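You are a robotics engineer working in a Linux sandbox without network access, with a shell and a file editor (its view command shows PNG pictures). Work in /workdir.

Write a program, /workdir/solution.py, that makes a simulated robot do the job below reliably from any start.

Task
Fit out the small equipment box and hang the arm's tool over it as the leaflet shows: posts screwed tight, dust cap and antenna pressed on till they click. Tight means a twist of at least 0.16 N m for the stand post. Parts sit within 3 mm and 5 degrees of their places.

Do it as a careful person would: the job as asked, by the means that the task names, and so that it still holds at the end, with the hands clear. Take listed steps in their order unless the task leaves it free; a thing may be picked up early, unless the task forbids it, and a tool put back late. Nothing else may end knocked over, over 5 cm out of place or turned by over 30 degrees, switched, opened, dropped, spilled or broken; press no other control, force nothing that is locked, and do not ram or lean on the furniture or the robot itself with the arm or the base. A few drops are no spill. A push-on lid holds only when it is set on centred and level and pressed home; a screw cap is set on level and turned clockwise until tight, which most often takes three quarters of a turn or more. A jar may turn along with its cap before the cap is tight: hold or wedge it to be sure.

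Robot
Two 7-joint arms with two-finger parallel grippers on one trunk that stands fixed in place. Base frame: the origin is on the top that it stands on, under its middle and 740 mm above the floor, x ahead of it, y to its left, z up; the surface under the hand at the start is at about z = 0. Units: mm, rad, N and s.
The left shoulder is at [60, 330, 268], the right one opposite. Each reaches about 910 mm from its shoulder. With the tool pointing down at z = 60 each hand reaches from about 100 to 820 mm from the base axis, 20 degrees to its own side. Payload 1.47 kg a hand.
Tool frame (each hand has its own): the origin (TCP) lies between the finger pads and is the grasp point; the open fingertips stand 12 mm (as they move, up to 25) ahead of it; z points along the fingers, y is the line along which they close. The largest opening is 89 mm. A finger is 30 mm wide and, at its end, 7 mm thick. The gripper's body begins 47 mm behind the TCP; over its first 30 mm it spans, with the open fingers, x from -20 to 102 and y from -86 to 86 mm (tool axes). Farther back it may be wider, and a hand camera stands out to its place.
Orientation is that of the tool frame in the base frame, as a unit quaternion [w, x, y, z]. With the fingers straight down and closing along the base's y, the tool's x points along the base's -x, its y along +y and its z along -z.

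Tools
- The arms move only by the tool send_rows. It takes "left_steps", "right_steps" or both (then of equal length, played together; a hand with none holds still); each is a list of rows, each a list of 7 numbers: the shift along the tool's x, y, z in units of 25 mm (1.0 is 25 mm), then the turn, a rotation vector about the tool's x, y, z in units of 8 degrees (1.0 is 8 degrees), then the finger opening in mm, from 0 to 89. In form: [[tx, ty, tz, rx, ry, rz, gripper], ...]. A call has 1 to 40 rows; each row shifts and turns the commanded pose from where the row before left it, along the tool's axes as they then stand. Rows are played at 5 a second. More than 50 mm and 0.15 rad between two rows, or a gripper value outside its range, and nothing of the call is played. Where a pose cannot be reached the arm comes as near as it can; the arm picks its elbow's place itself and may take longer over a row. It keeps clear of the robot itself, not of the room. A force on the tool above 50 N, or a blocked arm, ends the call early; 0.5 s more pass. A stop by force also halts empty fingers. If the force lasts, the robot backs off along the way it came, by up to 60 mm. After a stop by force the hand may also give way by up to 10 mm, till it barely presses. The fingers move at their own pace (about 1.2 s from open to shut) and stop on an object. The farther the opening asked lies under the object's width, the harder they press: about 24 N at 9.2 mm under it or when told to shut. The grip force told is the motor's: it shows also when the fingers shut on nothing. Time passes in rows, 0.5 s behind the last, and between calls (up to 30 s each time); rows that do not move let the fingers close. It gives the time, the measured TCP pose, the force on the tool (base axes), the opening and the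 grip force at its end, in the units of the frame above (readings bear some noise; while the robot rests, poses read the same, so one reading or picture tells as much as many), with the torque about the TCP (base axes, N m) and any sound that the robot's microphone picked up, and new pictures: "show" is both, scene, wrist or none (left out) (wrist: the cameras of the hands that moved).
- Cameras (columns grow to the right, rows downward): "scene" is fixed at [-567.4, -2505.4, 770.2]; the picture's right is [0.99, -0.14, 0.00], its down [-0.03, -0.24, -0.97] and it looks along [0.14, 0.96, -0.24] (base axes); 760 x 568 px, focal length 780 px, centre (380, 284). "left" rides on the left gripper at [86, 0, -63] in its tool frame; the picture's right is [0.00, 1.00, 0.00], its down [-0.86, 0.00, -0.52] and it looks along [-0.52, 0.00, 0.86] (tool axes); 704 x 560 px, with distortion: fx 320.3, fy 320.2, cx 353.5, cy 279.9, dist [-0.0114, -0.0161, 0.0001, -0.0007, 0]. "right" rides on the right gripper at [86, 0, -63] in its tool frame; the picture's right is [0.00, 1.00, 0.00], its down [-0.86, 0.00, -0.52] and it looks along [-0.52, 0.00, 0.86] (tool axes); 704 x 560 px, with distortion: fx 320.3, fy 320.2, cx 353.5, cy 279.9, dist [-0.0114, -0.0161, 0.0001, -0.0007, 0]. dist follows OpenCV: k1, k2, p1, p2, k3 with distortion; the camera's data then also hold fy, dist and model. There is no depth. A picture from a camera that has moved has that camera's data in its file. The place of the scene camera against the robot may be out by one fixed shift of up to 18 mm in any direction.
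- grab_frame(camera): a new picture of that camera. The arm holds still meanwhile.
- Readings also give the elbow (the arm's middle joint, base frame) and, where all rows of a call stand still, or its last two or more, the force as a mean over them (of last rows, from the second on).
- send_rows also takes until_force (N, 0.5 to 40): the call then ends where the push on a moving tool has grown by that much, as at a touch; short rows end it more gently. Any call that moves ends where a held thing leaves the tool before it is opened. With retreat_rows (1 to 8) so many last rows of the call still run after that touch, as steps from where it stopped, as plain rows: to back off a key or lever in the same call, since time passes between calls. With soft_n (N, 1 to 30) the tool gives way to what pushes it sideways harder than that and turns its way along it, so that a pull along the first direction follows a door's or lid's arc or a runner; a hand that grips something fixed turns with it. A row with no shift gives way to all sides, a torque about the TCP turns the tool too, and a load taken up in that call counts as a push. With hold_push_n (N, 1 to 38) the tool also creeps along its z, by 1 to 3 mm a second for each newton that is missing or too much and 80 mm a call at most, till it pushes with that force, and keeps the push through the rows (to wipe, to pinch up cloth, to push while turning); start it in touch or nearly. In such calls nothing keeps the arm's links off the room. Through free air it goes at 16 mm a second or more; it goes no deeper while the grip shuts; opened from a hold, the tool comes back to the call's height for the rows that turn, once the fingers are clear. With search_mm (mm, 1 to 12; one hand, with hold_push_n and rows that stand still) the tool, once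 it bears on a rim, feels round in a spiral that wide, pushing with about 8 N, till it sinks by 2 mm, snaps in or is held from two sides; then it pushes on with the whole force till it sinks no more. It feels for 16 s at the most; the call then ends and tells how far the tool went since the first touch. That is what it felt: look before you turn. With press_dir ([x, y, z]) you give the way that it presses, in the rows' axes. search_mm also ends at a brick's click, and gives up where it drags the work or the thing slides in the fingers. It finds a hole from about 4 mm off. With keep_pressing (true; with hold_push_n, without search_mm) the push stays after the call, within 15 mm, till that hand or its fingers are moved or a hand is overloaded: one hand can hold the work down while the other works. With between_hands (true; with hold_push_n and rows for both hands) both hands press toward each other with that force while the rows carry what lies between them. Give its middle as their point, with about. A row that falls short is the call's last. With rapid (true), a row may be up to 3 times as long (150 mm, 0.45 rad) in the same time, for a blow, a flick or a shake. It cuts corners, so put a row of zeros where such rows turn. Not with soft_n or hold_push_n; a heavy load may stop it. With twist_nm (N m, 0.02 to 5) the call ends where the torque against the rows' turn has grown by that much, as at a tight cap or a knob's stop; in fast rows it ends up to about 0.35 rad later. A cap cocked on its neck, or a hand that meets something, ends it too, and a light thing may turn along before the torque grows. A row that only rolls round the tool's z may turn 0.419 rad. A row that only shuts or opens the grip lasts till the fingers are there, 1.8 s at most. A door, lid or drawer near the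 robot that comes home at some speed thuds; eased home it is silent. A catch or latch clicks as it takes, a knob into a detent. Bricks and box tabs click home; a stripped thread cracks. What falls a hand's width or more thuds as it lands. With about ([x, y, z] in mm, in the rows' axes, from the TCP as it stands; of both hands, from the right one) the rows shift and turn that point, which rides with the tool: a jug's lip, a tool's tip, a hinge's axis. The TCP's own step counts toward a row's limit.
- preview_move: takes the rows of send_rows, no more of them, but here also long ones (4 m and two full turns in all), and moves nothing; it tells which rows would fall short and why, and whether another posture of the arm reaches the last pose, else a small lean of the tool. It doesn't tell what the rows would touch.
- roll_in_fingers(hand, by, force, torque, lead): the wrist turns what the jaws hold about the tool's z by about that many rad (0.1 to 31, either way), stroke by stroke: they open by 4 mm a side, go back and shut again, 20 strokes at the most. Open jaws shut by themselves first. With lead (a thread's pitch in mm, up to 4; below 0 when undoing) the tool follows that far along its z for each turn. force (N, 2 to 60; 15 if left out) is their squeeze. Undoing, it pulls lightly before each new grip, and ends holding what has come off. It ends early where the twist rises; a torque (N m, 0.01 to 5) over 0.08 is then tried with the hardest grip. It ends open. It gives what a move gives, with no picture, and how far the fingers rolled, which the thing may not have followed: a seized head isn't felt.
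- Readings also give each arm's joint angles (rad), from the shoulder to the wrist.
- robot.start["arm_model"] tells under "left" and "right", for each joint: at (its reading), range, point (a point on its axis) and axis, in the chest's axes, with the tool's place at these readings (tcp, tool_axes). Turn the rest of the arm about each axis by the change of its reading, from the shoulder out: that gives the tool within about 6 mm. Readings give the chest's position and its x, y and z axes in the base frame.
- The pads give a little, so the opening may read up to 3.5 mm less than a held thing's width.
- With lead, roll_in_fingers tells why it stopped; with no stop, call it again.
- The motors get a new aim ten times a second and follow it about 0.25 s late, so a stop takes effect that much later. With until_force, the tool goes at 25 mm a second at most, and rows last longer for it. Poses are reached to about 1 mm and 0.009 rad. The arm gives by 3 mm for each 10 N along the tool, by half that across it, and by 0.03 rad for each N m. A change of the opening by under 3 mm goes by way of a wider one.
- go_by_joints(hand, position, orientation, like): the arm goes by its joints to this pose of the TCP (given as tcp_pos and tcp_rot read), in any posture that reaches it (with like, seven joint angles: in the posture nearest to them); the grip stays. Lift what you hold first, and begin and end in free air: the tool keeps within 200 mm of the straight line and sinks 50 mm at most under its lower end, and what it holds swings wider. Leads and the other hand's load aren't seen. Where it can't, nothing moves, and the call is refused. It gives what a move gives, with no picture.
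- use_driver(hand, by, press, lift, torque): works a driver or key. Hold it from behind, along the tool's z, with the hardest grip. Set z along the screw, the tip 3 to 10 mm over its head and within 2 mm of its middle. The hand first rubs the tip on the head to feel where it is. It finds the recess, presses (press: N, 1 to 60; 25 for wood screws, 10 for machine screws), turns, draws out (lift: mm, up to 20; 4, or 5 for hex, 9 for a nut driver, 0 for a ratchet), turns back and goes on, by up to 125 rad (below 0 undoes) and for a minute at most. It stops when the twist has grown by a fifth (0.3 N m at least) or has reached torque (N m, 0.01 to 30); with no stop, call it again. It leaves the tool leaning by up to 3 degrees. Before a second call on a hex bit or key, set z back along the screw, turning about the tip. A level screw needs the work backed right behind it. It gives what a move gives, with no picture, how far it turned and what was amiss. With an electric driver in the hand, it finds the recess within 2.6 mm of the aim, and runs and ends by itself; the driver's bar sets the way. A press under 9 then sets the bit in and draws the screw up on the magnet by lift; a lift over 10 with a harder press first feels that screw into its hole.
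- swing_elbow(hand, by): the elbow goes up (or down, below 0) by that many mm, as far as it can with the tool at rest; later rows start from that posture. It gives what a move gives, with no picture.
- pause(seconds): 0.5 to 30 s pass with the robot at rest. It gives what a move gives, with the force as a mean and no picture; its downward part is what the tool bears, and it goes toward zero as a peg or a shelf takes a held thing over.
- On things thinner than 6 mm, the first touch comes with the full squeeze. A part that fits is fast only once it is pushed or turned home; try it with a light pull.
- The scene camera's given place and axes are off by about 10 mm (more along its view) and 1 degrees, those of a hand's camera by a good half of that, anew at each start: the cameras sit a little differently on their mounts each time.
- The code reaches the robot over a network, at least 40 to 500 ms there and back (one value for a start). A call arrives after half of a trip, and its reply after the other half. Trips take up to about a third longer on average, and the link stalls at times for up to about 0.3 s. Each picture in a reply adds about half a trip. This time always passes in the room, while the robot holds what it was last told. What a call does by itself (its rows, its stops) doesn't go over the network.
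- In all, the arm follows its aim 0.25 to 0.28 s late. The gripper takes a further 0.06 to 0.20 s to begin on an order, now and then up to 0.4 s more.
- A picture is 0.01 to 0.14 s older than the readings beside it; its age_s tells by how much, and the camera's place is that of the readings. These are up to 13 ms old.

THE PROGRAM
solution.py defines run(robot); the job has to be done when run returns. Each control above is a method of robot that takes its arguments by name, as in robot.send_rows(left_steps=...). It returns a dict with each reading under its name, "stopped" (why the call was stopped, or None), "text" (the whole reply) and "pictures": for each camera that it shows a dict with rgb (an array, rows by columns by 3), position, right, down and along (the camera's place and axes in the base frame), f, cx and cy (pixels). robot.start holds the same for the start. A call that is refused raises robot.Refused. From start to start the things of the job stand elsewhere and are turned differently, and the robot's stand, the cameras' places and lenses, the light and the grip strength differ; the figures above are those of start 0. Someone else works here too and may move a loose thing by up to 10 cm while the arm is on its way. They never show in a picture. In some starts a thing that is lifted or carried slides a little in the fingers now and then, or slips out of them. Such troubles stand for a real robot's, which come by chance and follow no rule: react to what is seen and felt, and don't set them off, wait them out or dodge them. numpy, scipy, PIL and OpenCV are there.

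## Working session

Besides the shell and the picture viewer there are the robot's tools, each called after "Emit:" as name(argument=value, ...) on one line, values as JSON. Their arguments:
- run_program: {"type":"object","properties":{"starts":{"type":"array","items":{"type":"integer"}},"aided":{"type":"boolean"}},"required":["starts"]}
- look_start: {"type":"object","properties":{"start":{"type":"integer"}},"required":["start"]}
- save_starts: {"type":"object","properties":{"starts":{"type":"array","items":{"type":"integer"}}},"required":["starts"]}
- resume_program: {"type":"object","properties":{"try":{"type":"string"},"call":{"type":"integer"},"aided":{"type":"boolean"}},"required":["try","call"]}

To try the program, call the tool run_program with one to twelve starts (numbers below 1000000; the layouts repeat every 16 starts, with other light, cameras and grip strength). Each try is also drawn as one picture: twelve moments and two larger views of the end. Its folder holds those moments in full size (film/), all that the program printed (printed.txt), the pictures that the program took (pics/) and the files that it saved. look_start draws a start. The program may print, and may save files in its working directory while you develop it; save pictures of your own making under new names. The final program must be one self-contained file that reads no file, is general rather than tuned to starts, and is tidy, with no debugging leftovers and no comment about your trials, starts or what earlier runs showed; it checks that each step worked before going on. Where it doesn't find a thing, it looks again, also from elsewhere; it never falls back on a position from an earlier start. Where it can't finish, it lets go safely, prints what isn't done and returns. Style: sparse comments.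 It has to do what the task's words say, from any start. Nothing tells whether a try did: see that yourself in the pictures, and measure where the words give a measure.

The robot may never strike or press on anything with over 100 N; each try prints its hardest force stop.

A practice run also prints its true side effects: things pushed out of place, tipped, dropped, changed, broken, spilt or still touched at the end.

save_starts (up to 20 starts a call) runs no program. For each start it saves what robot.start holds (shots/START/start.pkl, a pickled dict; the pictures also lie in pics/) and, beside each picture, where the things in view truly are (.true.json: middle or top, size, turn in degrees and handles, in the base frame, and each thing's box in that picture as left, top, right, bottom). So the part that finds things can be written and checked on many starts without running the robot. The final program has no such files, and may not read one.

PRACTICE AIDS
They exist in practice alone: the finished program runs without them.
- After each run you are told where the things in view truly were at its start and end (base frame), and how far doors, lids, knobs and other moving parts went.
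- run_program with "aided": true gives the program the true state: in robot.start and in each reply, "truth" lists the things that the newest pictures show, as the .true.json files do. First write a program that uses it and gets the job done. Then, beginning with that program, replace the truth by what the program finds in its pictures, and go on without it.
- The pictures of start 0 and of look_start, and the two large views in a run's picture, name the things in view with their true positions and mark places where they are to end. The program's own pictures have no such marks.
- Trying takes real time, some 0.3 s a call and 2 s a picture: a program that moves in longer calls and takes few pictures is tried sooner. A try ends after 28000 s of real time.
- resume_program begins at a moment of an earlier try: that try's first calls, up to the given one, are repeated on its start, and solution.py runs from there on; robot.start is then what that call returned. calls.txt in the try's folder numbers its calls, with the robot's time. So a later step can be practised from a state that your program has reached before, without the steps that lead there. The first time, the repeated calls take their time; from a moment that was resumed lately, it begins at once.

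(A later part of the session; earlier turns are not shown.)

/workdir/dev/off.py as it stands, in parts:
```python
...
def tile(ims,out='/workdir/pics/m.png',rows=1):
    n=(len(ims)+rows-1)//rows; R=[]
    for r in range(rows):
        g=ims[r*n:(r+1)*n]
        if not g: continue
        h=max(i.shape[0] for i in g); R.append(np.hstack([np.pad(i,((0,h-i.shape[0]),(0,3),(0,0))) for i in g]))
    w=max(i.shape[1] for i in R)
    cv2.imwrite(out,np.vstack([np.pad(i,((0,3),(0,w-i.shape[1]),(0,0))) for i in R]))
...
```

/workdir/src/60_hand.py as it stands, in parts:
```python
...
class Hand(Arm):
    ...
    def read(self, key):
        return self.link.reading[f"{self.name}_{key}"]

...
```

View /workdir/runs/032_start45/film.png

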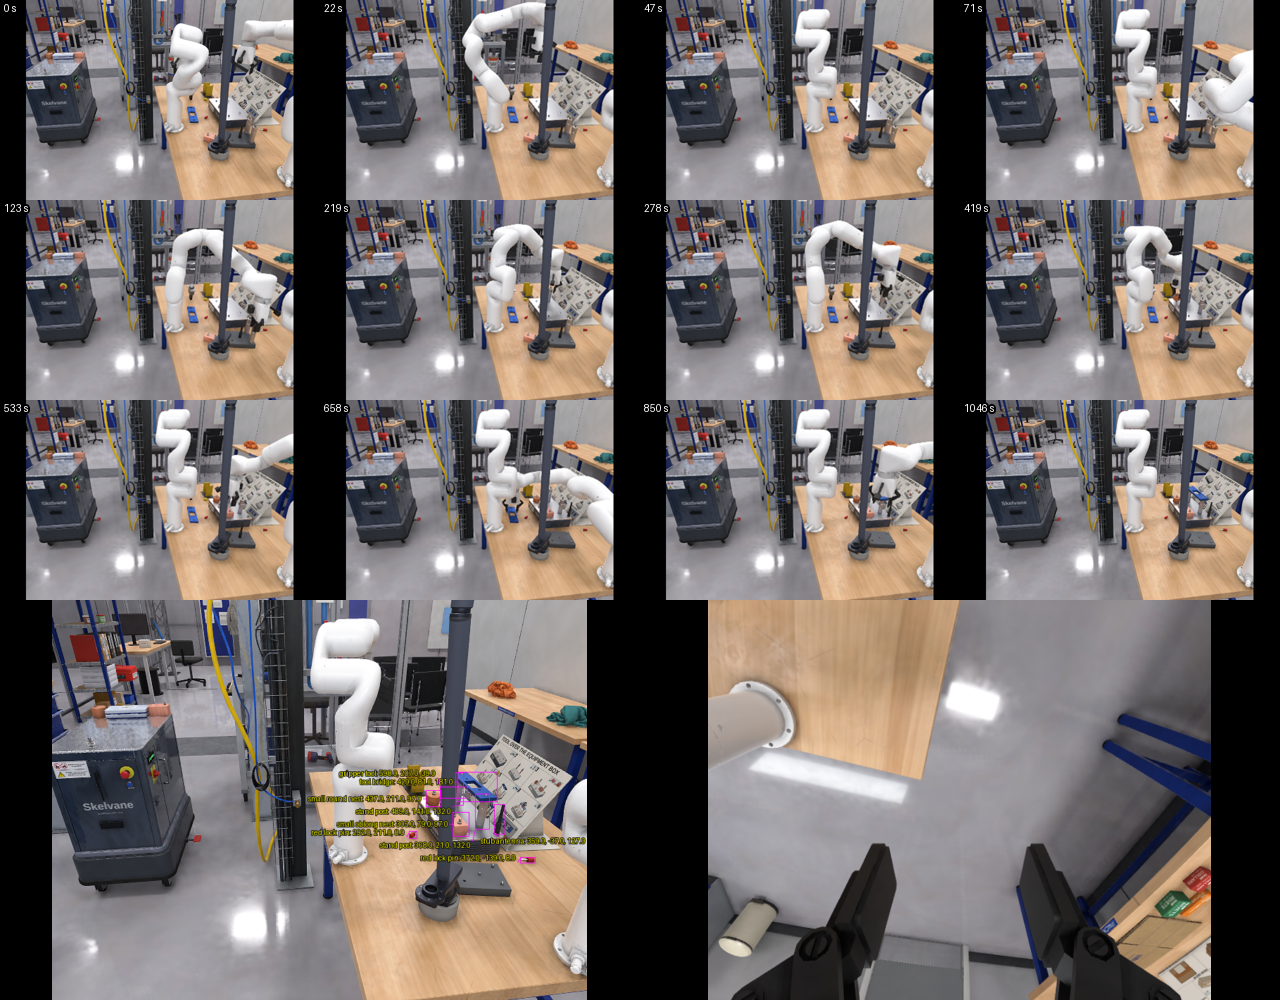

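```bash
cd /workdir && cat src/70_scout.py src/45_find.py
```

```text
# ---------------------------------------------------------------- looking

# the left camera's places for a survey of the bench, with the hand's heading and lean
SURVEY = (((520, 400, 470), 90, 20), ((540, 330, 480), 170, 5), ((420, 110, 480), 180, 20),
          ((330, 130, 450), 140, -5), ((230, 110, 470), 230, 20), ((260, 480, 470), 200, 15),
          ((330, 300, 470), 290, 0))
STOCK = ("box", "leaflet", "peg block", "cradle", "post", "post", "antenna", "bridge", "tool",
         "round nest", "oblong nest", "cap", "pin", "pin")
# how well pictures bear out a pose that is wrong, that may be right, that is right, and that cannot be bettered
BELIED, LIKELY, SURE, CLEAR = 0.18, 0.33, 0.45, 0.7


def around(thing, margin):
    reach = thing.kind.shape.radius + margin
    return thing.middle[:2] - reach, thing.middle[:2] + reach


class Scout:
    """Finds out with the hands' cameras what stands where."""

    def __init__(self, bench):
        self.bench, self.hands = bench, bench.hands

    @property
    def sighted(self):
        return [hand for hand in self.hands if not hand.camera.blind]

    def others(self, thing):
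        return self.bench.solids(*self.bench.riders(thing)) + self.bench.fixed

    def look_from(self, stops):
        views = []
        for hand, q in stops:
            try:
                if q is not None:
                    self.bench.travel(hand, q)
                    views.append(hand.look())
            except Blocked:
                continue
        return views

    def survey(self, aside=np.eye(4)):
        return self.look_from(
            (hand, hand.posture(shift(x, y * side, z) @ turn(Z, yaw * side) @ aside @ turn(Y, tilt)
                                @ DOWN @ frame(-MOUNT[:3, 3])))
            for hand in self.sighted for side in (hand.side, -hand.side)[:3 - len(self.sighted)]
            for (x, y, z), yaw, tilt in SURVEY)

    def outlooks(self, hand, spot, distance, tilts, step=45):
        """Postures that point a hand's camera at a spot, each with its strain and the camera's place."""
        poses = np.array([frame(spot) @ turn(Z, yaw) @ turn(Y, tilt) @ DOWN @ shift(50, 0, -distance)
                          for tilt in tilts for yaw in range(0, 360, step)])
        return [(strains.min(), postures[strains.argmin()], apply(pose, MOUNT[:3, 3]))
                for pose, postures, strains in zip(poses, *hand.postures(poses)) if strains.min() < 4]

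    def viewpoints(self, spot, count, blockers, distance=290):
        """Hands and postures that see a spot from well spread sides."""
        options = [(strain + 3 * hidden(spot + 5 * Z[None], eye, blockers, 0)[0] + 3 * bool(hand.load), hand, q, eye)
                   for hand in self.sighted for strain, q, eye in self.outlooks(hand, spot, distance, (10, -10, 30))
                   if self.bench.room(hand, [q, q], True) >= Bench.MARGIN]
        chosen = []

        def cost(option):
            strain, hand, _, eye = option
            return strain + sum(max(4 - np.linalg.norm(eye - e) / 40, 0) + 0.5 * (h is not hand)
                                for _, h, _, e in chosen)

        while options and len(chosen) < count:
            chosen.append(options.pop(int(np.argmin([cost(option) for option in options]))))
        return sorted(((hand, q) for _, hand, q, _ in chosen), key=lambda stop: (stop[0].name, stop[1][6]))

    def from_aside(self, hand, thing):
        """A picture of a thing in or under a hand, taken by the other one; None where that cannot be had."""
        bench, helper = self.bench, self.bench.other(hand)
        parts = POLE + hand.body(tuple(hand.joints))[:2] + [(gripper(hand.width), hand.pose), (FITTINGS, hand.pose)]
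        skin, blockers = apply(thing.pose, thing.kind.shape.skin(8)), parts + bench.solids(thing)
        own_ray = unit(apply(hand.pose, MOUNT[:3, 3]) - thing.middle) * (not hand.camera.blind)
        options = [(strain + distance / 100 + 12 * hidden(skin, eye, blockers, 0).mean()
                    + 14 * (unit(eye - thing.middle) @ own_ray) ** 4, q)
                   for distance in (170, 260, 370) * (not helper.camera.blind)
                   for strain, q, eye in self.outlooks(helper, thing.middle, distance, (-55, -35, 55, 80, 100), 20)]
        need = min(bench.room(helper, [helper.joints] * 2), Bench.MARGIN) - 3
        roomy = (q for _, q in sorted(options, key=first) if bench.room(helper, [helper.joints, q]) >= need)
        for q in itertools.islice(roomy, 3):
            try:
                if helper.swing(helper.joints, q):
                    view = helper.look()
                    view.robot_parts += parts
                    return view
            finally:
                helper.swing(helper.joints, helper.parked)
        return None

    def look_at(self, hand, thing):
        return hand.camera.blind and self.from_aside(hand, thing) or hand.look()

    def take_stock(self):
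        for hand in self.hands:
            hand.line(up(hand.aim, max(410 - hand.aim[2, 3], 0)), step=40)
        blank, worst = max(((hand.look().blank_share(), hand) for hand in self.hands), key=first)
        worst.camera.blind = bool(blank > 0.4)
        views = self.survey()
        calibrate(views)
        for hand in self.sighted:
            balance(hand.camera, [view for view in views if view.camera is hand.camera])
        self.bench.things = [Thing(KINDS[name]) for name in STOCK]
        self.bench.table = Votes(views).table()
        self.review(views, BENCH)
        self.comb()

    def candidates(self, thing, votes):
        """Credits and poses of a thing, and what it would stand on, the likeliest places first."""
        kind, others, views = thing.kind, self.others(thing), votes.views
        box, block = self.bench.the("box"), self.bench.the("peg block")

        def near(poses, size, tilting, play=7):
            poses = (settle(kind, T, views, others, size, tilting)[1] for T in poses if T is not None)
            return max(((credit(kind, T, views, others, play), T) for T in poses), key=first, default=(0.0, None))

        def lying_at(height):
            best = find(kind, up(kind.rest, height), votes, others)
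            for fall in kind.falls if thing.local is not None or best[0] < SURE else ():
                flat = find(kind, up(fall, height), votes, others)
                score, pose = near([flat[1]], 2, True, 3)
                score, pose = max(flat, (score - 0.05, pose), key=first)
                best = max(best, (score + (0.08 if lean(fall) > 179 else -0.03), pose), key=first)
            return best

        if not thing.lost:
            yield *near([thing.pose], 4, bool(thing.base) and thing.rides(box)), thing.base
        if kind.name in ("post", "antenna") and not block.lost:
            poses = [block.pose @ shift(*peg, 26) for peg in PEGS]
            yield *near([T for T in poses if clearance(apply(T, [30 * Z]), others, 10)[0] > 5], 1.5, False), block
        for seat in self.bench.open_seats():
            base = self.bench.the(seat.base)
            if seat.name == kind.name and thing.local is not None and base.rides(box) and not box.lost:
                yield *near([up(self.bench.goal(seat), height) for height in (3, 11)], 5, True), base
        yield *lying_at(0), None
        for base, height in ((box, LID), (block, 26)):
            if kind.name in HOLDS and not base.lost:
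                yield *lying_at(height), base
        if kind.name in HOLDS and thing.local is not None and votes.patch is not BENCH:
            for base, height in ((None, 0), (block, 26), (box, LID)):
                found = (find(kind, up(pose, height), votes, others, True) for pose in kind.leanings())
                score, pose = max(found, key=first)
                yield score - 0.06, pose, base

    def locate(self, thing, votes):
        """Puts a thing where it most likely is; if that is only a hunch, it still counts as lost."""
        best, enough = (0.0, None, None), SURE if thing.local is None else SURE + 0.15
        for found in self.candidates(thing, votes):
            if found[0] > best[0] + 0.02:
                best = found
            if best[0] > enough:
                break
        if best[0]:
            thing.put(*best[1:])
        thing.lost = best[0] < LIKELY

    def belied(self, thing, views):
        """Whether pictures show a loose thing's place well, but not the thing."""
        if thing.lost or thing.seat or any(hand.load is thing for hand in self.hands):
            return False
        score, shown = match(thing.kind.shape, thing.pose, views, self.bench.solids(thing) + self.bench.fixed)
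        return score < BELIED and shown > 0.35

    def review(self, views, patch, wanted=None):
        """Locates what is lost or has been moved: first the large things, then the parts that these may hide."""
        screens = []
        for parts in (False, True):
            votes, things = Votes(views, patch, screens), [t for t in self.bench.things if (t.name in HOLDS) == parts]
            for thing in things:
                if thing is wanted or thing.lost or self.belied(thing, views):
                    self.locate(thing, votes)
            screens = [(thing.kind.shape, thing.pose) for thing in things if not thing.lost] + self.bench.fixed

    def comb(self):
        """Looks over the whole bench again, from other places each time, until all is found."""
        things = self.bench.things
        for aside in (shift(20, 0, -20) @ turn(Z, 25), shift(-20, 0, -40) @ turn(Z, -25)):
            if any(thing.lost for thing in things):
                self.review(self.survey(aside), BENCH)
            for thing in things:
                if thing.lost and thing.local is not None:
                    self.search_round(thing)
        for thing in [thing for thing in things if thing.lost]:
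            if thing.name not in ("leaflet", "cradle"):
                raise Hopeless(f"the {thing.name} is nowhere to be seen")
            things.remove(thing)

    def search_round(self, thing):
        """Finds a thing anew around where it last was."""
        spot = thing.middle * (1, 1, thing.rides(self.bench.the("box")))
        views = self.look_from(self.viewpoints(spot, 5, self.others(thing)))
        self.review(views, around(thing, 200), thing)

    def refit(self, thing, view, size=5):
        """Corrects a loose thing's pose from a close picture; tells how well that bears it out."""
        score, pose = settle(thing.kind, thing.pose, [view], self.others(thing), size)
        if score < CLEAR and not thing.base:
            farther = find(thing.kind, thing.pose, Votes([view], around(thing, 110)), self.others(thing))
            if farther[0] > max(score + 0.1, SURE):
                score, pose = farther
        if score > LIKELY:
            thing.put(pose, thing.base)
        return score

    def confirm(self, thing, view):
        """Corrects the well known pose of a thing and what is fitted to it: a little, unless it has clearly changed."""
        kind, pose, others = thing.kind, thing.pose, self.others(thing)
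        group = Group([(part.kind.shape, inverse(pose) @ part.pose)
                       for part in self.bench.riders(thing) if not part.lost])
        kept = polish(group, pose, [view], others, freedom(kind, pose, 0.15))
        moved = seek(group, pose, [view], others, freedom(kind, pose, 5))
        moved = polish(group, moved, [view], others, freedom(kind, pose, 3))
        (score, shown), (gain, _) = (match(group, T, [view], others) for T in (kept, moved))
        if max(score, gain) > LIKELY:
            thing.put(moved if gain > score + 0.12 else kept, thing.base)
        return max(score, gain) > BELIED or shown < 0.05

    def fit_load(self, hand, views):
        """How the hand holds its load, with a score, and whether that has clearly slid or swung about the pads."""
        tool = views[0].hand_pose if views[0].camera is hand.camera else hand.pose
        grasp, shape, blockers = hand.grasp, hand.load.kind.shape, self.bench.solids(hand.load)
        pose, across = tool @ inverse(grasp.pose), tool[:3, 1]
        pads, down = apply(tool, (0, 0, fingertip(grasp.width) - 7)), across * across[2] - Z

        def moves(T, swing):
            middle = apply(T, shape.middle)
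            away = unit(middle - apply(tool, MOUNT[:3, 3]))
            slides = np.c_[[0.3 * across, 1.5 * np.cross(across, away), away], np.zeros((3, 3))]
            swings = [2 * np.r_[np.cross(across, middle - pads) * math.radians(1), across]]
            spins = [np.r_[0, 0, 0, T[:3, 2]]] * (hand.load.name == "tool")
            return np.vstack([slides, *swings, *spins]) if swing else slides

        def fitted(slide, angle, swing, reach):
            T = nudged(pose, np.r_[slide * down, angle * across], pads)
            T = seek(shape, T, views, blockers, reach * moves(T, swing))
            T = polish(shape, T, views, blockers, moves(T, swing))
            return match(shape, T, views, blockers)[0] - 0.002 * gap(T, pose)[1], T, True

        kept = polish(shape, pose, views, blockers, moves(pose, False) * [[1], [0.3], [0.1]])
        best = match(shape, kept, views, blockers)[0], kept, False
        wide = [(slide, 0, False, 8) for slide in range(0, 50, 10)]
        wide += [(0, angle, True, 6) for angle in range(-60, 61, 10)]
        wide += [(slide, angle, True, 6) for slide in (10, 20, 30) for angle in (-25, -10, 10, 25)]
        for tries, gain in (([(0, 0, False, 4)], 0.12), ([(0, 0, True, 4)], 0.11), (wide, 0.15)):
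            found = max((fitted(*way) for way in tries), key=first)
            if found[0] > max(best[0] + gain / len(views), LIKELY):
                best = found
        return best[0], inverse(best[1]) @ tool, best[2]

    def refit_load(self, hand, view):
        """Corrects how a thing sits in the fingers; where that is in doubt, the other camera has a look too."""
        score, pose, changed = self.fit_load(hand, [view])
        aside = (changed or score < LIKELY) and view.camera is hand.camera and self.from_aside(hand, hand.load)
        if aside:
            hand.check_load()
            score, pose, _ = self.fit_load(hand, [hand.look(), aside])
        if score > LIKELY:
            hand.grasp = Grasp(pose, hand.grasp.width, hand.grasp.cost, hand.grasp.exact)
            hand.load.put(hand.load_pose)
        return score

    def seated(self, thing, pose, views):
        """Whether pictures show a thing at its seat, neither beside nor above it. Notes where it is."""
        kind, others, fits = thing.kind, self.bench.solids(thing) + self.bench.fixed, []
        play = 2.5 if kind.name == "tool" else 1
        for height in (0, 5, 10, 15):
            T = seek(kind.shape, up(pose, height), views, others, freedom(kind, pose, play))
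            T = polish(kind.shape, T, views, others, freedom(kind, pose, play / 5))
            astray = max(gap(T, up(pose, height))[0] - 1.5 * play, 0)
            fits.append((match(kind.shape, T, views, others)[0] - 0.1 * astray - 0.03 * bool(height), height, T))
        score, height, T = max(fits, key=first)
        thing.put(T, thing.base)
        return score > LIKELY and not height


# ---------------------------------------------------------------- finding things

BENCH = ((-120, -720), (780, 720))
CELL = 4


class Votes:
    """What paints a set of views shows at each spot over a patch of the bench, where no screen is in the way."""

    def __init__(self, views, patch=BENCH, screens=()):
        self.views, self.patch, self.screens, self.counts = views, patch, screens, {}
        self.spots = np.stack(np.meshgrid(*(np.arange(a, b, CELL, dtype=float) for a, b in zip(*patch)),
                                          indexing="ij"), -1)

    def level(self, z):
        return np.dstack([self.spots, np.full(self.spots.shape[:2], z)])

    def likeness(self, paints, z, taken):
        """From below -1 where the table is seen through a spot, to 1 where it has these paints."""
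        points = self.level(z)
        if z not in self.counts:
            counts = np.zeros((BLUE + 1, *points.shape[:2]), np.uint8)
            for view in self.views:
                uv, shown = view.project(points)
                u, v = np.rint(uv[shown]).astype(int).T
                seen = view.paints[v, u]
                painted = np.nonzero(seen > WOOD)[0]
                seen[painted[hidden(points[shown][painted], view.eye, self.screens, 0)]] = UNSEEN
                counts[(seen, *np.nonzero(shown))] += 1
            self.counts[z] = counts
        counts = self.counts[z].astype(np.float32)
        like, wood = counts[list(paints)].sum(0), counts[WOOD]
        other = counts[WOOD + 1:].sum(0) - like
        likeness = (like - 1.5 * wood) / (like + wood + 0.5 * other + 0.3)
        for shape, T in taken:
            near = np.linalg.norm(points - apply(T, shape.middle), axis=2) < shape.radius
            near[near] = shape.distance(apply(inverse(T), points[near])) < 2
            likeness[near] = np.minimum(likeness[near], 0)
        return likeness

    def table(self):
        """The space over the table top, as a placed shape."""
        wood = cv2.morphologyEx(np.uint8(self.likeness((), 0, []) < -1), cv2.MORPH_OPEN, np.ones((9, 9)))
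        (x, y), (length, width), yaw = cv2.minAreaRect(np.float32(self.spots[wood > 0]))
        return Shape(block(length / 2, width / 2, -900, 900, edges="")), shift(x, y) @ turn(Z, yaw)

    def guesses(self, kind, rest, taken, most):
        """Poses at which the thing, resting so, would explain the paints best."""
        shape, middle = kind.shape, apply(rest, kind.shape.middle)
        rest = shift(-middle[0], -middle[1]) @ rest
        levels = sorted({4 + 8 * int(z // 8) for z in np.percentile(apply(rest, shape.core)[:, 2], (45, 70, 88))})
        stride = 2 if shape.radius > 150 else 1
        maps = [self.likeness(kind.paints, z, taken)[::stride, ::stride] for z in levels]
        n = math.ceil((shape.radius + 16) / CELL / stride)
        around = np.mgrid[-n:n + 1, -n:n + 1, 0:1][..., 0].transpose(1, 2, 0) * CELL * stride
        span = 360 if 1 < lean(rest) < 179 else kind.symmetry
        yaws = np.linspace(0, span, round(span * max(shape.radius, 28) / 800) or 1, endpoint=False)
        scores = np.zeros((len(yaws), *maps[0].shape), np.float32)
        for score, yaw in zip(scores, yaws):
            for z, likeness in zip(levels, maps):
                d = shape.distance(apply(inverse(turn(Z, yaw) @ rest), around + Z * z))
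                inside, outside = np.clip(0.5 - d / CELL, 0, 1), (d > 4) & (d < 16)
                kernel = inside / max(inside.sum(), 1) - 0.4 * outside / outside.sum()
                score += cv2.filter2D(likeness, -1, kernel.astype(np.float32)) / len(levels)
        spots, found, best = self.spots[::stride, ::stride], [], scores.max()
        while len(found) < most and scores.max() > max(0.2, 0.6 * best):
            k, i, j = np.unravel_index(scores.argmax(), scores.shape)
            found.append((float(scores[k, i, j]), shift(*spots[i, j]) @ turn(Z, yaws[k]) @ rest))
            alike = np.abs((yaws - yaws[k] + span / 2) % max(span, 1) - span / 2) < 25
            near = np.linalg.norm(spots - spots[i, j], axis=2) < 8 + 0.25 * shape.radius
            scores[alike[:, None, None] & near] = -1
        return found


def freedom(kind, T, size, tilting=False):
    """The moves a thing has where it rests, each shifting it by about so many mm."""
    angle = math.degrees(size / kind.shape.radius)
    moves = [np.r_[size * X, 0, 0, 0], np.r_[size * Y, 0, 0, 0]]
    if kind.symmetry or 20 < lean(T) < 160:
        moves.append(np.r_[0, 0, 0, angle * Z])
    if tilting:
        across = T[:3, :3].T[:3 if kind.symmetry else 2]
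        moves = moves[:2] + [np.r_[size * Z, 0, 0, 0]] + [np.r_[0, 0, 0, angle * axis] for axis in across]
    return np.array(moves)


def nearest(views, point, count):
    """The views that show a point best."""
    shown = [v for v in views if v.project(point)[1] and not hidden(point[None], v.eye, v.robot_parts, 0)[0]]
    return sorted(shown or views, key=lambda v: np.linalg.norm(v.eye - point))[:count]


def settle(kind, T, views, others, size, tilting=False):
    """The best supported pose within about so many mm of this one, with its score."""
    views = nearest(views, apply(T, kind.shape.middle), 10)
    T = seek(kind.shape, T, views, others, freedom(kind, T, size, tilting))
    T = polish(kind.shape, T, views, others, freedom(kind, T, min(size, 4), tilting))
    score, shown = match(kind.shape, T, views, others)
    return score * shown / (shown + 0.1), T


def credit(kind, T, views, others, play):
    """A pose's score, cut where little of it shows, its ends or paint do not, or it is sunk or afloat beyond play."""
    shape, views = kind.shape, nearest(views, apply(T, kind.shape.middle), 10)
    score, shown = match(shape, T, views, others)
    if kind.name not in HOLDS:
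        return score * shown / (shown + 0.2)
    core, skin, paints = apply(T, shape.core), apply(T, shape.skin(5)), [[UNSEEN]]
    for view in views:
        uv, inside = view.project(core)
        u, v = np.rint(uv[inside & ~hidden(core, view.eye, others + view.robot_parts, 0)]).astype(int).T
        paints.append(view.paints[v, u])
    painted = np.isin(np.concatenate(paints), kind.paints).mean()
    ends = match(shape, T, views, others, T[:3, 2])[0]
    misfit = abs(min(clearance(np.vstack([skin, core]), others, 30).min(), skin[:, 2].min()))
    cuts = np.clip([shown / min(2, 0.4 * len(views)), 0.5 + painted, 0.4 + 2 * ends], 0, 1)
    return score * cuts.prod() - 0.03 * max(misfit - play, 0)


def find(kind, rest, votes, others, tilting=False):
    """The most credible pose of a thing that rests so among the others, with its credit."""
    tried = []
    for vote, T in votes.guesses(kind, rest, others, 10):
        views = nearest(votes.views, apply(T, kind.shape.middle), 7)
        T = seek(kind.shape, T, views, others, freedom(kind, T, 6 + kind.shape.radius / 15, tilting), (1,))
        tried.append((credit(kind, T, views, others, 10) * vote ** 0.5, T))
    poses = [settle(kind, T, votes.views, others, 8 if tilting else 4, tilting)[1]
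             for _, T in sorted(tried, key=first)[-3:]]
    return max(((credit(kind, T, votes.views, others, 4), T) for T in poses), key=first, default=(0.0, None))
```

```bash
cd /workdir && cat dev/off.py dev/st.py | head -90; grep -n "locate tool" -B12 runs/032_start45/log.txt | grep -E "look|locate" | head -30 | cut -c1-160; tail -5 runs/032_start45/printed.txt
```

```text
import pickle,glob,sys,time,os,json
TABLE_W=1
for _f in sorted(glob.glob('/workdir/src/[1-5]*.py')): exec(compile(open(_f).read(),_f,'exec'))
np.set_printoptions(suppress=True,precision=2,linewidth=200)
def at(x,y,yaw=0,z=0): return shift(x,y,z)@turn(Z,yaw)
def loadviews(run,cal=True):
    cams={'L':Camera(),'R':Camera()}; cams['L'].places=cams['R'].places=[MOUNT[:3,3]]; V={}; truth=[]
    for f in sorted(glob.glob(run+'/[LR]??.pkl')):
        d=pickle.load(open(f,'rb')); n=f.split('/')[-1][:-4]; d['rgb']=cv2.imread(f[:-4]+'.png')[:,:,::-1]
        h='left' if n[0]=='L' else 'right'
        v=View(d,cams[n[0]],[]); v.name=n; v.read=d['read']; v.hand=h
        v.robot_parts=[(gripper(round(min(89,d['read'][h+'_grip_width']))),v.told@inverse(MOUNT))]+POLE
        V[n]=v
        for t in d.get('truth') or []:
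            if not any(t['name']==o['name'] and np.linalg.norm(np.subtract(t['centre'],o['centre']))<3 for o in truth): truth.append(t)
    if cal and os.path.exists(run+'/fix.npy'):
        cams['L'].fix,cams['R'].fix=np.load(run+'/fix.npy')
    return V,truth
SH={'box':BOX,'block':PEG_BLOCK,'cradle':CRADLE,'leaflet':LEAFLET,'post':POST,'round':ROUND_NEST,'oblong':OBLONG_NEST,'antenna':ANTENNA,'cap':CAP,'bridge':BRIDGE,'tool':TOOL,'pin':PIN}
def truepose(t):
    n=t['name'].split(); n=n[-2] if n[-1]=='nest' else n[-1]; x,y,z=t['centre']; T=at(x,y,t['yaw'],max(0,t['foot_top_z'][0]))
    if n=='pin': T=at(x,y,t['yaw'],8)@turn(X,90)
    if n=='leaflet': T=T@shift(y=-96.5)@turn(X,-29)
    if n=='tool' and t['tilt']>10: T=at(x,y,t['yaw'],z)@turn(Y,t['tilt'])@shift(z=-65)
    return n,T
def over(items,v,size=400,blockers=(),pad=10):
    A=[Sight(sh,T,v,blockers,np.eye(6)[:1],2000).uv for sh,T in items]; a=np.vstack(A)
    if not len(a): return np.zeros((size,size,3),np.uint8)
    c=(a.min(0)+a.max(0))/2; half=(a.max(0)-a.min(0)).max()/2+pad; s=size/2/half
    M=np.array([[s,0,size/2-c[0]*s],[0,s,size/2-c[1]*s]]); im=cv2.warpAffine(v.rgb[:,:,::-1].copy(),M,(size,size),flags=cv2.INTER_CUBIC)
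    for p in a*s+M[:,2]: cv2.circle(im,(int(p[0]*8),int(p[1]*8)),6,(0,255,0),-1,cv2.LINE_AA,3)
    cv2.putText(im,getattr(v,'name',''),(2,12),0,0.45,(255,0,255),1)
    return im
def tile(ims,out='/workdir/pics/m.png',rows=1):
    n=(len(ims)+rows-1)//rows; R=[]
    for r in range(rows):
        g=ims[r*n:(r+1)*n]
        if not g: continue
        h=max(i.shape[0] for i in g); R.append(np.hstack([np.pad(i,((0,h-i.shape[0]),(0,3),(0,0))) for i in g]))
    w=max(i.shape[1] for i in R)
    cv2.imwrite(out,np.vstack([np.pad(i,((0,3),(0,w-i.shape[1]),(0,0))) for i in R]))
RUNS=sorted(glob.glob('/workdir/runs/01[01]_start*'))
KN={'block':'peg block','round':'round nest','oblong':'oblong nest'}
def loadv(f):
    f=glob.glob(f if f.endswith('.pk') else f+'*.pk')[0]
    d=pickle.load(open(f,'rb')); c=Camera(); c.fix,c.wood=d['fix'],d['wood']; c.places=[d.get('mount',MOUNT[:3,3])]; T=d['told']
    v=View(dict(right=T[:3,0],down=T[:3,1],along=T[:3,2],position=T[:3,3],f=d['focal'][0],fy=d['focal'][1],cx=d['centre'][0]+.5,cy=d['centre'][1]+.5,dist=d['dist'],rgb=cv2.imread(f[:-3]+'.png')[:,:,::-1]),c,POLE)
    v.robot_parts=POLE+[(gripper(d['width']),v.hand_pose)]; v.d=d; v.name=f.split('/')[-1][1:-3]
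    v.things=[(KINDS[n].shape,P) for n,P,b in d['things']]; v.names=[n for n,P,b in d['things']]
    if d['load'] is not None: v.held=(KINDS[d['things'][d['load']][0]].shape,v.hand_pose@inverse(d['grasp'])); v.things[d['load']]=v.held
    return v
def full(v,items=None,s=1.0):
    im=cv2.resize(v.rgb[:,:,::-1].copy(),None,fx=s,fy=s,interpolation=cv2.INTER_CUBIC)
    for it in (v.things if items is None else items):
        for p in (Sight(*it,v,[o for o in v.things if o[0] is not it[0]],np.eye(6)[:1],2000).uv+.5)*s-.5: cv2.circle(im,(int(p[0]*8),int(p[1]*8)),5,(0,255,0),-1,cv2.LINE_AA,3)
    cv2.putText(im,v.name,(2,14),0,0.5,(255,0,255),1); return im
__name__='m'
exec(open('/workdir/dev/tplan.py').read())
def state(run,j):
    run=glob.glob(f'/workdir/runs/{run}')[0]; S=pickle.load(open(f'{run}/state{j}.pk','rb'))
    r=FakeRobot(); r.start=pickle.load(open(run+'/start.pk','rb')); J=Job(r)
    for h in J.hands: h.__class__=FakeHand; h.joints=h.parked
    T=J.bench.things=[Thing(KINDS[n]) for n,p,b in S['things']]
    for t,(n,p,b) in zip(T,S['things']): t.put(p)
    for t,(n,p,b) in zip(T,S['things']):
        if b is not None: t.put(p,T[b])
    for i,j in S['done']: T[i].seat=SEATS[j]
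    row,P=S['table']; J.bench.table=Shape((row,'')),P
    return J
38-. locate box [0.65] (402.9 106 0) y-135 l0   5s
39-. locate leaflet [0.53] (545.1 69.4 0) y-138 l29   3s
40-. locate peg block [0.71] (177.1 -50.4 0) y-146 l0   3s
41-. locate cradle [0.72] (643.1 374.8 0) y45 l0   1s
42-. locate post [0.59] (171.6 -114.2 26) y-146 l0 peg block  1s
43-. locate post [0.58] (238 -69.6 26) y-146 l0 peg block  1s
44-. locate antenna [0.72] (176.7 -50.2 26) y-146 l0 peg block  0s
45-. locate bridge [0.87] (265.5 309.4 0) y36 l0   2s
46:. locate tool [0.7] (476.2 444.6 0) y46 l0   4s
344:! locate tool [0.25, 0.2, 0.16, 0.07, 0.11, 0.05, 0.46] (680.8 279.9 149.5) y146 l108 box TRUE!(-116.7 -124.7 -90.2) y180 tilt67 92s
350:! locate tool [0.0, 0.36, 0.36, 0.28, 0.29, 0.1, 0.21, 0.18] (428.3 76.5 100.9) y-135 l3 bridge TRUE!(171.5 132.9 -127) y180 tilt67 83s
363:! locate tool [0.08, 0.12, 0.16, -0.02, 0.38, 0.13, 0.05, 0.06] (228.3 -29.3 156.4) y124 l180 peg block TRUE!(369.7 236.3 -52.2) y180 tilt67 78s
369:! locate tool [0.05, 0.07, 0.19, 0.09, 0.16, 0.08, 0.04, 0.17] LOST   67s
408:! locate tool [0.12, 0.3, 0.23, 0.15] LOST   40s
415:! locate tool [0.04, 0.24, 0.16, 0.13, 0.38, 0.07, 0.1] (906.5 206.3 89.2) y42 l122  TRUE!(-344.7 42.3 -15.4) y180 tilt67 63s
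Stopped: the tool could not be fitted.
Not fitted: tool, pin, pin.
```

```bash
cd /workdir && cat src/20_models.py
```

```text
# ---------------------------------------------------------------- the things

LID = 70.0
POST_STUDS = ((-85, 36), (85, 36))
NEST_STUDS = ((-98, -50), (66, -50), (110, -50))
CONNECTOR, JACK = (-8, -58), (133, 70)
PEGS = ((-40, 50), (40, 50), (0, 0))

BOX = Shape(block(151, 91, 0, LID, r=15, edges="t"),
            *(rod(5, LID, 82.5, *p) for p in POST_STUDS),
            *(rod(5, LID, 80, *p) for p in NEST_STUDS),
            rod(14, LID, 76, *CONNECTOR, edges=""), rod(12.1, 76, 87.5, *CONNECTOR, edges="t"),
            rod(8.3, 87.5, 91, *CONNECTOR, edges=""), rod(3.8, 91, 100, *CONNECTOR, edges="t"),
            rod(9, LID, 76, *JACK, edges="t"), rod(4, 76, 86, *JACK, edges="s"), step=3)
PEG_BLOCK = Shape(block(60, 70, 0, 26), ring(4, 26, -30, -50), ring(4, 26, 30, -50),
                  *(rod(4, 26, 37, *p, edges="") for p in PEGS), step=4)
CRADLE = Shape(block(64.6, 40.2, 0, 2.5, edges="t"),
               *(block(3.8, 28, 2.5, 100, x, edges="ts") for x in (-35, 35)),
               *(block(3.8, 2.5, 100, 106, x, y, edges="") for x in (-35, 35) for y in (-25.5, 25.5)), step=5)
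LEAFLET = Shape(block(210, 1, 0, 304, y=1), block(207, 70, 3, 130, y=72, edges=""), step=10)
POST = Shape(rod(12.9, 0, 75.6, edges="bs"), rod(13.3, 75.6, 105, edges="ts"),
             rod(5, 105, 119, edges="s"), rod(4, 119, 123, edges=""), ring(2.7, 123, edges="f"))
ROUND_NEST = Shape(rod(25, 0, 34.4), ring(25, 15.2, edges="f"), ring(5.5, 0),
                   rod(6.9, 34.4, 41.8, edges="ts"), rod(4, 41.8, 54, edges="s"))
OBLONG_NEST = Shape(block(38.3, 22.3, 0, 35.7), block(38.3, 22.3, 14.4, 14.4, edges="f"),
                    *(rod(6.9, 35.7, 41.8, x, edges="ts") for x in (-22, 22)),
                    *(rod(4, 41.8, 54, x, edges="s") for x in (-22, 22)), *(ring(5.5, 0, x) for x in (-22, 22)))
ANTENNA = Shape(rod(7.7, 0, 38, edges="bs"), rod(4.8, 38, 70, edges="s"), rod(4.2, 70, 99, edges="s"),
                rod(3.3, 99, 101.5, edges="t"))
CAP = Shape(rod(12.4, 0, 18.3, edges="bs"), rod(12.2, 18.3, 19.4, edges="t"), rod(11, 19.4, 20, edges=""),
            ring(12.4, 12.7, edges="f"), ring(8.4, 0), step=2)
BRIDGE = Shape(*(block(37, 28, 0, 12, x, edges="") for x in (-66, 66)),
               *(block(32, 4.5, 0, 12, y=y, edges="") for y in (-23.5, 23.5)),
               block(103, 28, 0, 0, edges="t"), block(103, 28, 12, 12, edges="t"), block(29, 19, 12, 12, edges="t"),
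               *(ring(5.7, 12, x) for x in (-85, 85)), *(ring(4, 12, x) for x in (-45, 45)), step=3)
TOOL = Shape(block(20, 8, 0, 46, edges=""), block(24, 16.8, 46, 60, edges=""),
             block(27.7, 16.8, 60, 94.4, edges="s"),
             block(56.1, 22, 94.4, 102), rod(21.6, 102, 128, edges="s"), rod(20.4, 128, 130.4, edges="t"),
             ring(15.8, 130.4), ring(7.1, 130.4), *(ring(3.6, 102, x) for x in (-45, 45)))
PIN = Shape(rod(7.8, 0, 18.7, edges="bs"), rod(6.6, 18.7, 20, edges="t"),
            rod(2.8, -19, 0, edges="s"), rod(2, -21, -19, edges=""), step=1.5)

UNSEEN, WOOD, LIGHT, GREY, DARK, RED, ORANGE, SALMON, YELLOW, BLUE = range(10)


def lying(height, tilt=90, axis=X):
    return shift(z=height) @ turn(axis, tilt)


class Kind:
    """A sort of thing. It looks the same every so many degrees (0: round), and lies in other ways after a fall."""

    def __init__(self, name, shape, paints, symmetry, rest=np.eye(4), falls=()):
        self.name, self.shape, self.paints, self.symmetry = name, shape, paints, symmetry
        self.rest, self.falls = rest, falls

    def leanings(self):
        """Poses in which it may lean on something, its lowest point on the level."""
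        for tilt, axis in itertools.product(range(10, 180, 25), (X, Y) if self.symmetry else (X,)):
            yield lying(-apply(turn(axis, tilt), self.shape.skin(4))[:, 2].min(), tilt, axis)


METAL = (LIGHT, GREY, DARK)
KINDS = {kind.name: kind for kind in (
    Kind("box", BOX, METAL, 360),
    Kind("leaflet", LEAFLET, (LIGHT, GREY), 360, turn(X, -29)),
    Kind("peg block", PEG_BLOCK, (GREY, DARK), 360),
    Kind("cradle", CRADLE, (YELLOW,), 180),
    Kind("post", POST, (LIGHT, GREY), 0, falls=[lying(13.2)]),
    Kind("antenna", ANTENNA, (DARK,), 0, falls=[lying(8.6, 93)]),
    Kind("bridge", BRIDGE, (BLUE,), 180),
    Kind("tool", TOOL, METAL, 180, falls=[lying(9.3, 82.5), lying(13, 66, Y), lying(130.4, 180)]),
    Kind("round nest", ROUND_NEST, (ORANGE,), 0, falls=[lying(25), lying(42.9, 140)]),
    Kind("oblong nest", OBLONG_NEST, (SALMON,), 180, falls=[lying(22.3), lying(38.3, 90, Y), lying(42.3, 139)]),
    Kind("cap", CAP, (YELLOW,), 0, falls=[lying(12.4), lying(20, 180)]),
    Kind("pin", PIN, (RED,), 0, lying(8), [lying(20, 180)]))}


class Seat:
    """A thing's place: its kind, what it goes on, its pose there, and how far above that it first meets it."""

    def __init__(self, name, base, pose, entry):
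        self.name, self.base, self.pose, self.entry, self.rise = name, base, pose, entry, entry + 45


SEATS = [*(Seat("post", "box", shift(*stud, LID), 13) for stud in POST_STUDS),
         Seat("round nest", "box", shift(-98, -50, LID), 10),
         Seat("oblong nest", "box", shift(88, -50, LID), 10),
         Seat("antenna", "box", shift(*JACK, 76), 10),
         Seat("cap", "box", shift(*CONNECTOR, 88), 12),
         Seat("bridge", "box", shift(0, 36, 175.8), 18),
         Seat("tool", "bridge", shift(z=12 - 94.3), 95),
         *(Seat("pin", "tool", shift(x, 0, 101.8), 21) for x in (-45, 45))]
PITCH, THREAD, TIGHT = 1.5, 5, 0.23
```

```bash
cd /workdir && sed -n 322,352p runs/032_start45/log.txt | cut -c1-150; ls runs/032_start45/v07*.png runs/032_start45/v08*.png
```

```text
- 069r seated bridge True 0.84 (0.4 0.5 0) true(-0.1 0.2 -0.8) y-135
. STEP 7 after call #290
+ carry tool (476.2 444.6 0) y46 l0 left tilt 0 w43 cost 0.0+0.1+0.2   #290 cpu 112
. #291 send l t682 (389.8 520 399.4) F(-0.6 0.2 0.4) w52.9 
. #292 go_b r t686 (390.4 -519.5 399.6) F(-0.4 0.1 0.4) w64.7 
. #293 go_b l t689 (475.8 444.3 206.9) F(-0.2 1 -0.2) w52.9 
- 070l refit tool 0.65 by (0.1 0.7 0)/(0 0 -0.5) true(-0.3 -0.2 -0.2) y-134
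. #295 send l t692 (475.8 445.7 158.9) F(-1.4 -1.1 1) w52.9 
- 071l refit tool 0.65 by (-0.1 0 0)/(0 0 0.4) true(-0.2 -0.2 -0.2) y-134
. #297 send l t694 (475.7 445.6 141.5) F(-0.4 -0.9 -0.1) w52.9 
. #298 send l t695 (476.8 445.5 127.4) F(0.6 -0.4 0) w52.9 
. #299 send l t697 (476.8 445.5 127.6) F(-1 0 0.2) w44.1 
. #300 send l t700 (476.9 444.5 188) F(-0.5 0.5 -4.8) w44.1 
. #301 go_b l t702 (476.5 444.7 308.3) F(0.4 -0.2 -5.2) w44.1 
! #302 go_b l t704 (428.7 80.1 361.3) F(-0.3 0.9 0.4) w0.2  heard: thud stopped (left hand): the held thing left the tool; the commanded pose is now t
. #303 send l t705 (428.8 80.3 361.3) F(0.6 -0.2 0.5) w0.2 
! TROUBLE Trouble the tool slipped out of the fingers
. #304 go_b l t709 (357.8 9.6 276.5) F(-0.6 0.9 0) w0.2 
. #306 go_b l t710 (427.5 -20 276.9) F(-0.1 0 0.2) w0.2 
. #308 go_b l t712 (427.6 81.1 293.9) F(0.2 -0.4 0.3) w0.2 
. #310 go_b l t715 (499.2 150.2 277.4) F(-0.2 -0.8 -0.3) w0.2 
. #312 go_b l t717 (427.7 179.6 276.6) F(-0.5 0.5 -0.5) w0.2 
! locate tool [0.25, 0.2, 0.16, 0.07, 0.11, 0.05, 0.46] (680.8 279.9 149.5) y146 l108 box TRUE!(-116.7 -124.7 -90.2) y180 tilt67 92s
. #314 go_b l t752 (644.4 261.1 406.1) F(-0.1 0 0.4) w0.2 
. #316 go_b l t755 (642.2 403.9 405.2) F(0.9 0.2 0.2) w0.2 
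. #318 go_b l t757 (612.5 331.3 405.1) F(0.2 0 -0.8) w0.2 
. #320 go_b l t759 (643 260.1 405.1) F(-0.1 0.2 -0.1) w0.2 
. #322 go_b l t762 (643.8 402.2 405.5) F(-0.2 0.4 -0.5) w0.2 
! locate tool [0.0, 0.36, 0.36, 0.28, 0.29, 0.1, 0.21, 0.18] (428.3 76.5 100.9) y-135 l3 bridge TRUE!(171.5 132.9 -127) y180 tilt67 83s
+ carry tool (428.3 76.5 100.9) y-135 l3 left tilt 0 w43 cost 0.0+0.3+0.2   #323 cpu 289
. #324 send l t794 (643.8 402 405.6) F(0.2 0.5 0) w52.8 
runs/032_start45/v070l.png
runs/032_start45/v071l.png
runs/032_start45/v072l.png
runs/032_start45/v073l.png
runs/032_start45/v074l.png
runs/032_start45/v075l.png
runs/032_start45/v076l.png
runs/032_start45/v077l.png
runs/032_start45/v078l.png
runs/032_start45/v079l.png
runs/032_start45/v080l.png
runs/032_start45/v081l.png
runs/032_start45/v082l.png
runs/032_start45/v083r.png
runs/032_start45/v084r.png
runs/032_start45/v085r.png
runs/032_start45/v086r.png
runs/032_start45/v087r.png
runs/032_start45/v088r.png
runs/032_start45/v089r.png
```

```bash
cd /workdir && cat > /tmp/a.py <<'E'
exec(open('/workdir/dev/off.py').read())
ims=[cv2.resize(cv2.imread(f'/workdir/runs/032_start45/v0{i}l.png'),None,fx=.7,fy=.7) for i in (74,75,76,77,78,79,80,81,72)]
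tile(ims,rows=3)
E
python3 /tmp/a.py
```

```text
(no output)
```

View /workdir/pics/m.png

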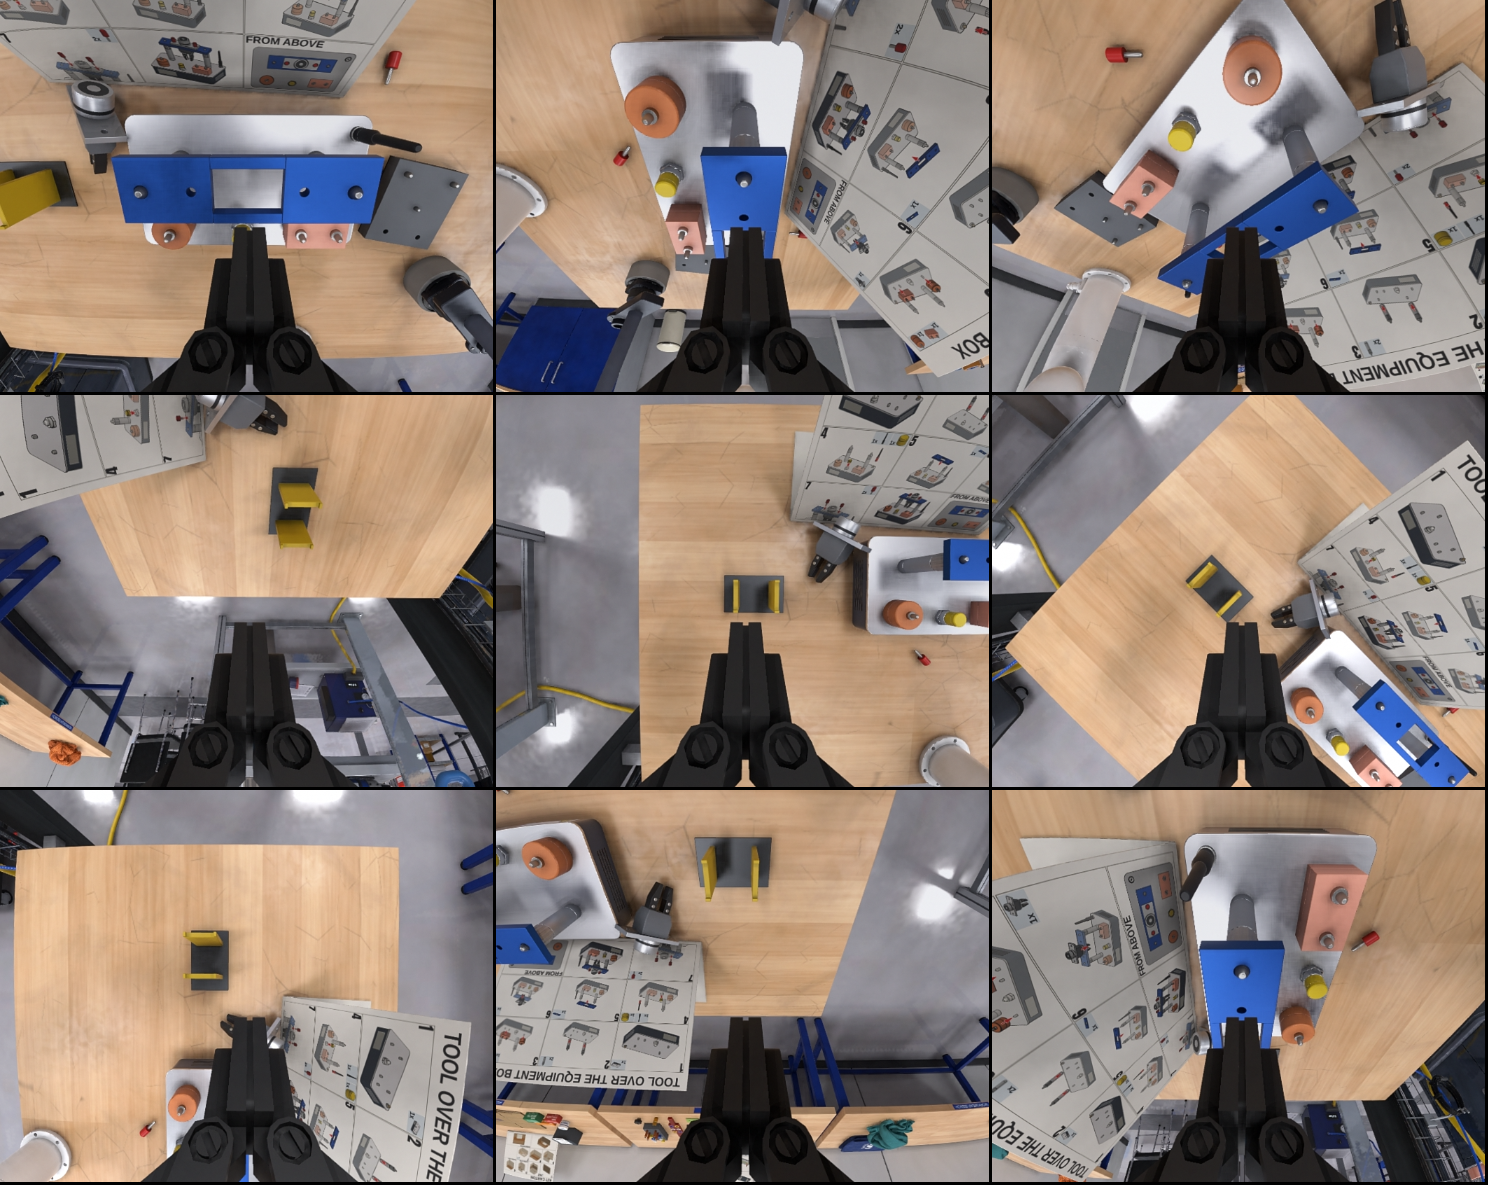

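```bash
cd /workdir && cat dev/cases.py dev/case.py dev/tcase.py dev/tcplan.py; cat dev/ed.py
```

```text
import pickle,glob,numpy as np,sys
exec(open('/workdir/dev/off.py').read())
cases=[]
for run in sorted(glob.glob('/workdir/runs/02[378]*')+glob.glob('/workdir/runs/03*')):
    if not os.path.exists(run+'/stateS.pk'): continue
    F=sorted(glob.glob(run+'/v*.pk'))[14:]; D=[pickle.load(open(f,'rb')) for f in F]; k=0
    if not D or not D[0]['truth']: continue
    same=lambda a,b: len(a['things'])==len(b['things']) and all(np.allclose(p[1],q[1]) for p,q in zip(a['things'],b['things']))
    while k+4<len(D):
        G=D[k:k+5]
        if all(d['load'] is None and same(d,G[0]) and d['pose'][2,3]>200 for d in G):
            truth=[t for d in G for t in d['truth']]
            for i,(n,P,b) in enumerate(G[0]['things']):
                if n not in HOLDS: continue
                mids=[apply(Q,KINDS[n].shape.middle) for m,Q,_ in G[0]['things'] if m==n]; m=apply(P,KINDS[n].shape.middle)
                tr=[t for t in truth if t['name'].endswith(n)]
                if any(np.linalg.norm(t['centre']-m)<8 for t in tr): continue
                free=[t for t in tr if all(np.linalg.norm(t['centre']-o)>8 for o in mids)]
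                t=min(free,key=lambda t:np.linalg.norm(t['centre']-m)) if free else None
                if t and np.abs(t['centre']-m)[:2].max()>200+KINDS[n].shape.radius: t=None
                cases.append(dict(run=run,files=F[k:k+5],i=i,name=n,truth=t))
                print(len(cases)-1,run[-11:],F[k][-7:-3],n,np.round(m),t and (t['centre'],t['tilt']))
            k+=5
            while k<len(D) and same(D[k],G[0]): k+=1
        else: k+=1
pickle.dump(cases,open('/workdir/dev/cases.pk','wb'))
exec(open('/workdir/dev/st.py').read())
CASES=pickle.load(open('/workdir/dev/cases.pk','rb'))
def load_case(k):
    c=CASES[k]; J=state(os.path.basename(c['run']),'S'); V=[loadv(f) for f in c['files']]; D=V[0].d['things']
    T=J.bench.things=[Thing(KINDS[n]) for n,p,b in D]; truth=[t for v in V for t in v.d['truth']]
    for t,(n,p,b) in zip(T,D): t.put(p)
    for t,(n,p,b) in zip(T,D):
        if b is not None: t.put(p,T[b])
    for t in T:
        for s in SEATS:
            if s.name==t.name and J.bench.the(s.base).rides(T[0]) and gap(t.pose,J.bench.goal(s))[0]<4 and t is not T[c['i']]: t.seat=s
    for o in CASES:
        if o['files']==c['files']: T[o['i']].lost=True
    return J,V,T[c['i']],c['truth']
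def right(th,P,t):
    if t is None or P is None: return False
    return np.linalg.norm(apply(P,th.kind.shape.middle)-t['centre'])<5 and abs(lean(P)-t['tilt'])<15
exec(open('/workdir/dev/case.py').read())
ks=[int(a) for a in sys.argv[2:]] or range(int(sys.argv[1]),len(CASES),2)
for k in ks:
    J,V,th,t=load_case(k); t0=time.process_time(); C=J.scout.candidates; sc=[]
    def cand(th,v):
        for c in C(th,v): sc.append(f"{100*c[0]:.0f}"+'*'*bool(right(th,c[1],t))); yield c
    J.scout.candidates=cand
    J.scout.locate(th,Votes(V,around(th,200),[(o.kind.shape,o.pose) for o in J.bench.things if o.name not in HOLDS]+J.bench.fixed))
    res='lost' if th.lost else 'ok' if right(th,th.pose,t) else f'WRONG {th.middle} l{lean(th.pose):.0f}'
    if th.lost and t: res='MISS'
    print(k,th.name,t and t['tilt'],res,*sc,f'{time.process_time()-t0:.0f}s',flush=True)
    if res=='ok': pickle.dump((th.pose,th.base and J.bench.things.index(th.base)),open(f'/workdir/dev/found/{k}.pk','wb'))
exec(open('/workdir/dev/case.py').read())
def found_case(k):
    J,V,th,t=load_case(k); P,b=pickle.load(open(f'/workdir/dev/found/{k}.pk','rb')); th.put(P,None if b is None else J.bench.things[b])
    for o in J.bench.things:
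        if o is not th and o.name==th.name and not o.seat: o.name='other'
    return J,th,next(s for s in J.bench.open_seats() if s.name==th.name)
if sys.argv[0].endswith('tcplan.py'):
  for k in map(int,sys.argv[1:]):
    if not os.path.exists(f'/workdir/dev/found/{k}.pk'): continue
    J,th,seat=found_case(k); t0=time.process_time(); _,p,s=J.next_move(seat)
    print(k,th.name,th.middle.round(),f'l{lean(th.pose):.0f}','NOPLAN' if not p else f"{p.take.grasp.cost:.0f}+{p.take.cost:.0f}+{p.leave.cost:.0f} {'direct' if s else f'via l{lean(p.goal):.0f}'}",f'{time.process_time()-t0:.0f}s',flush=True)
import os; os.chdir('/workdir')
def sub(f,a,b):
    f='src/'+[x for x in os.listdir('src') if x.startswith(str(f))][0] if isinstance(f,int) else f
    s=open(f).read(); assert s.count(a)==1,(f,a,s.count(a)); open(f,'w').write(s.replace(a,b))
def between(f,a,b,new):
    f='src/'+[x for x in os.listdir('src') if x.startswith(str(f))][0] if isinstance(f,int) else f
    s=open(f).read(); assert s.count(a)==1,(f,a,s.count(a)); i=s.index(a); j=s.index(b,i) if b else len(s); open(f,'w').write(s[:i]+new+s[j:])
```

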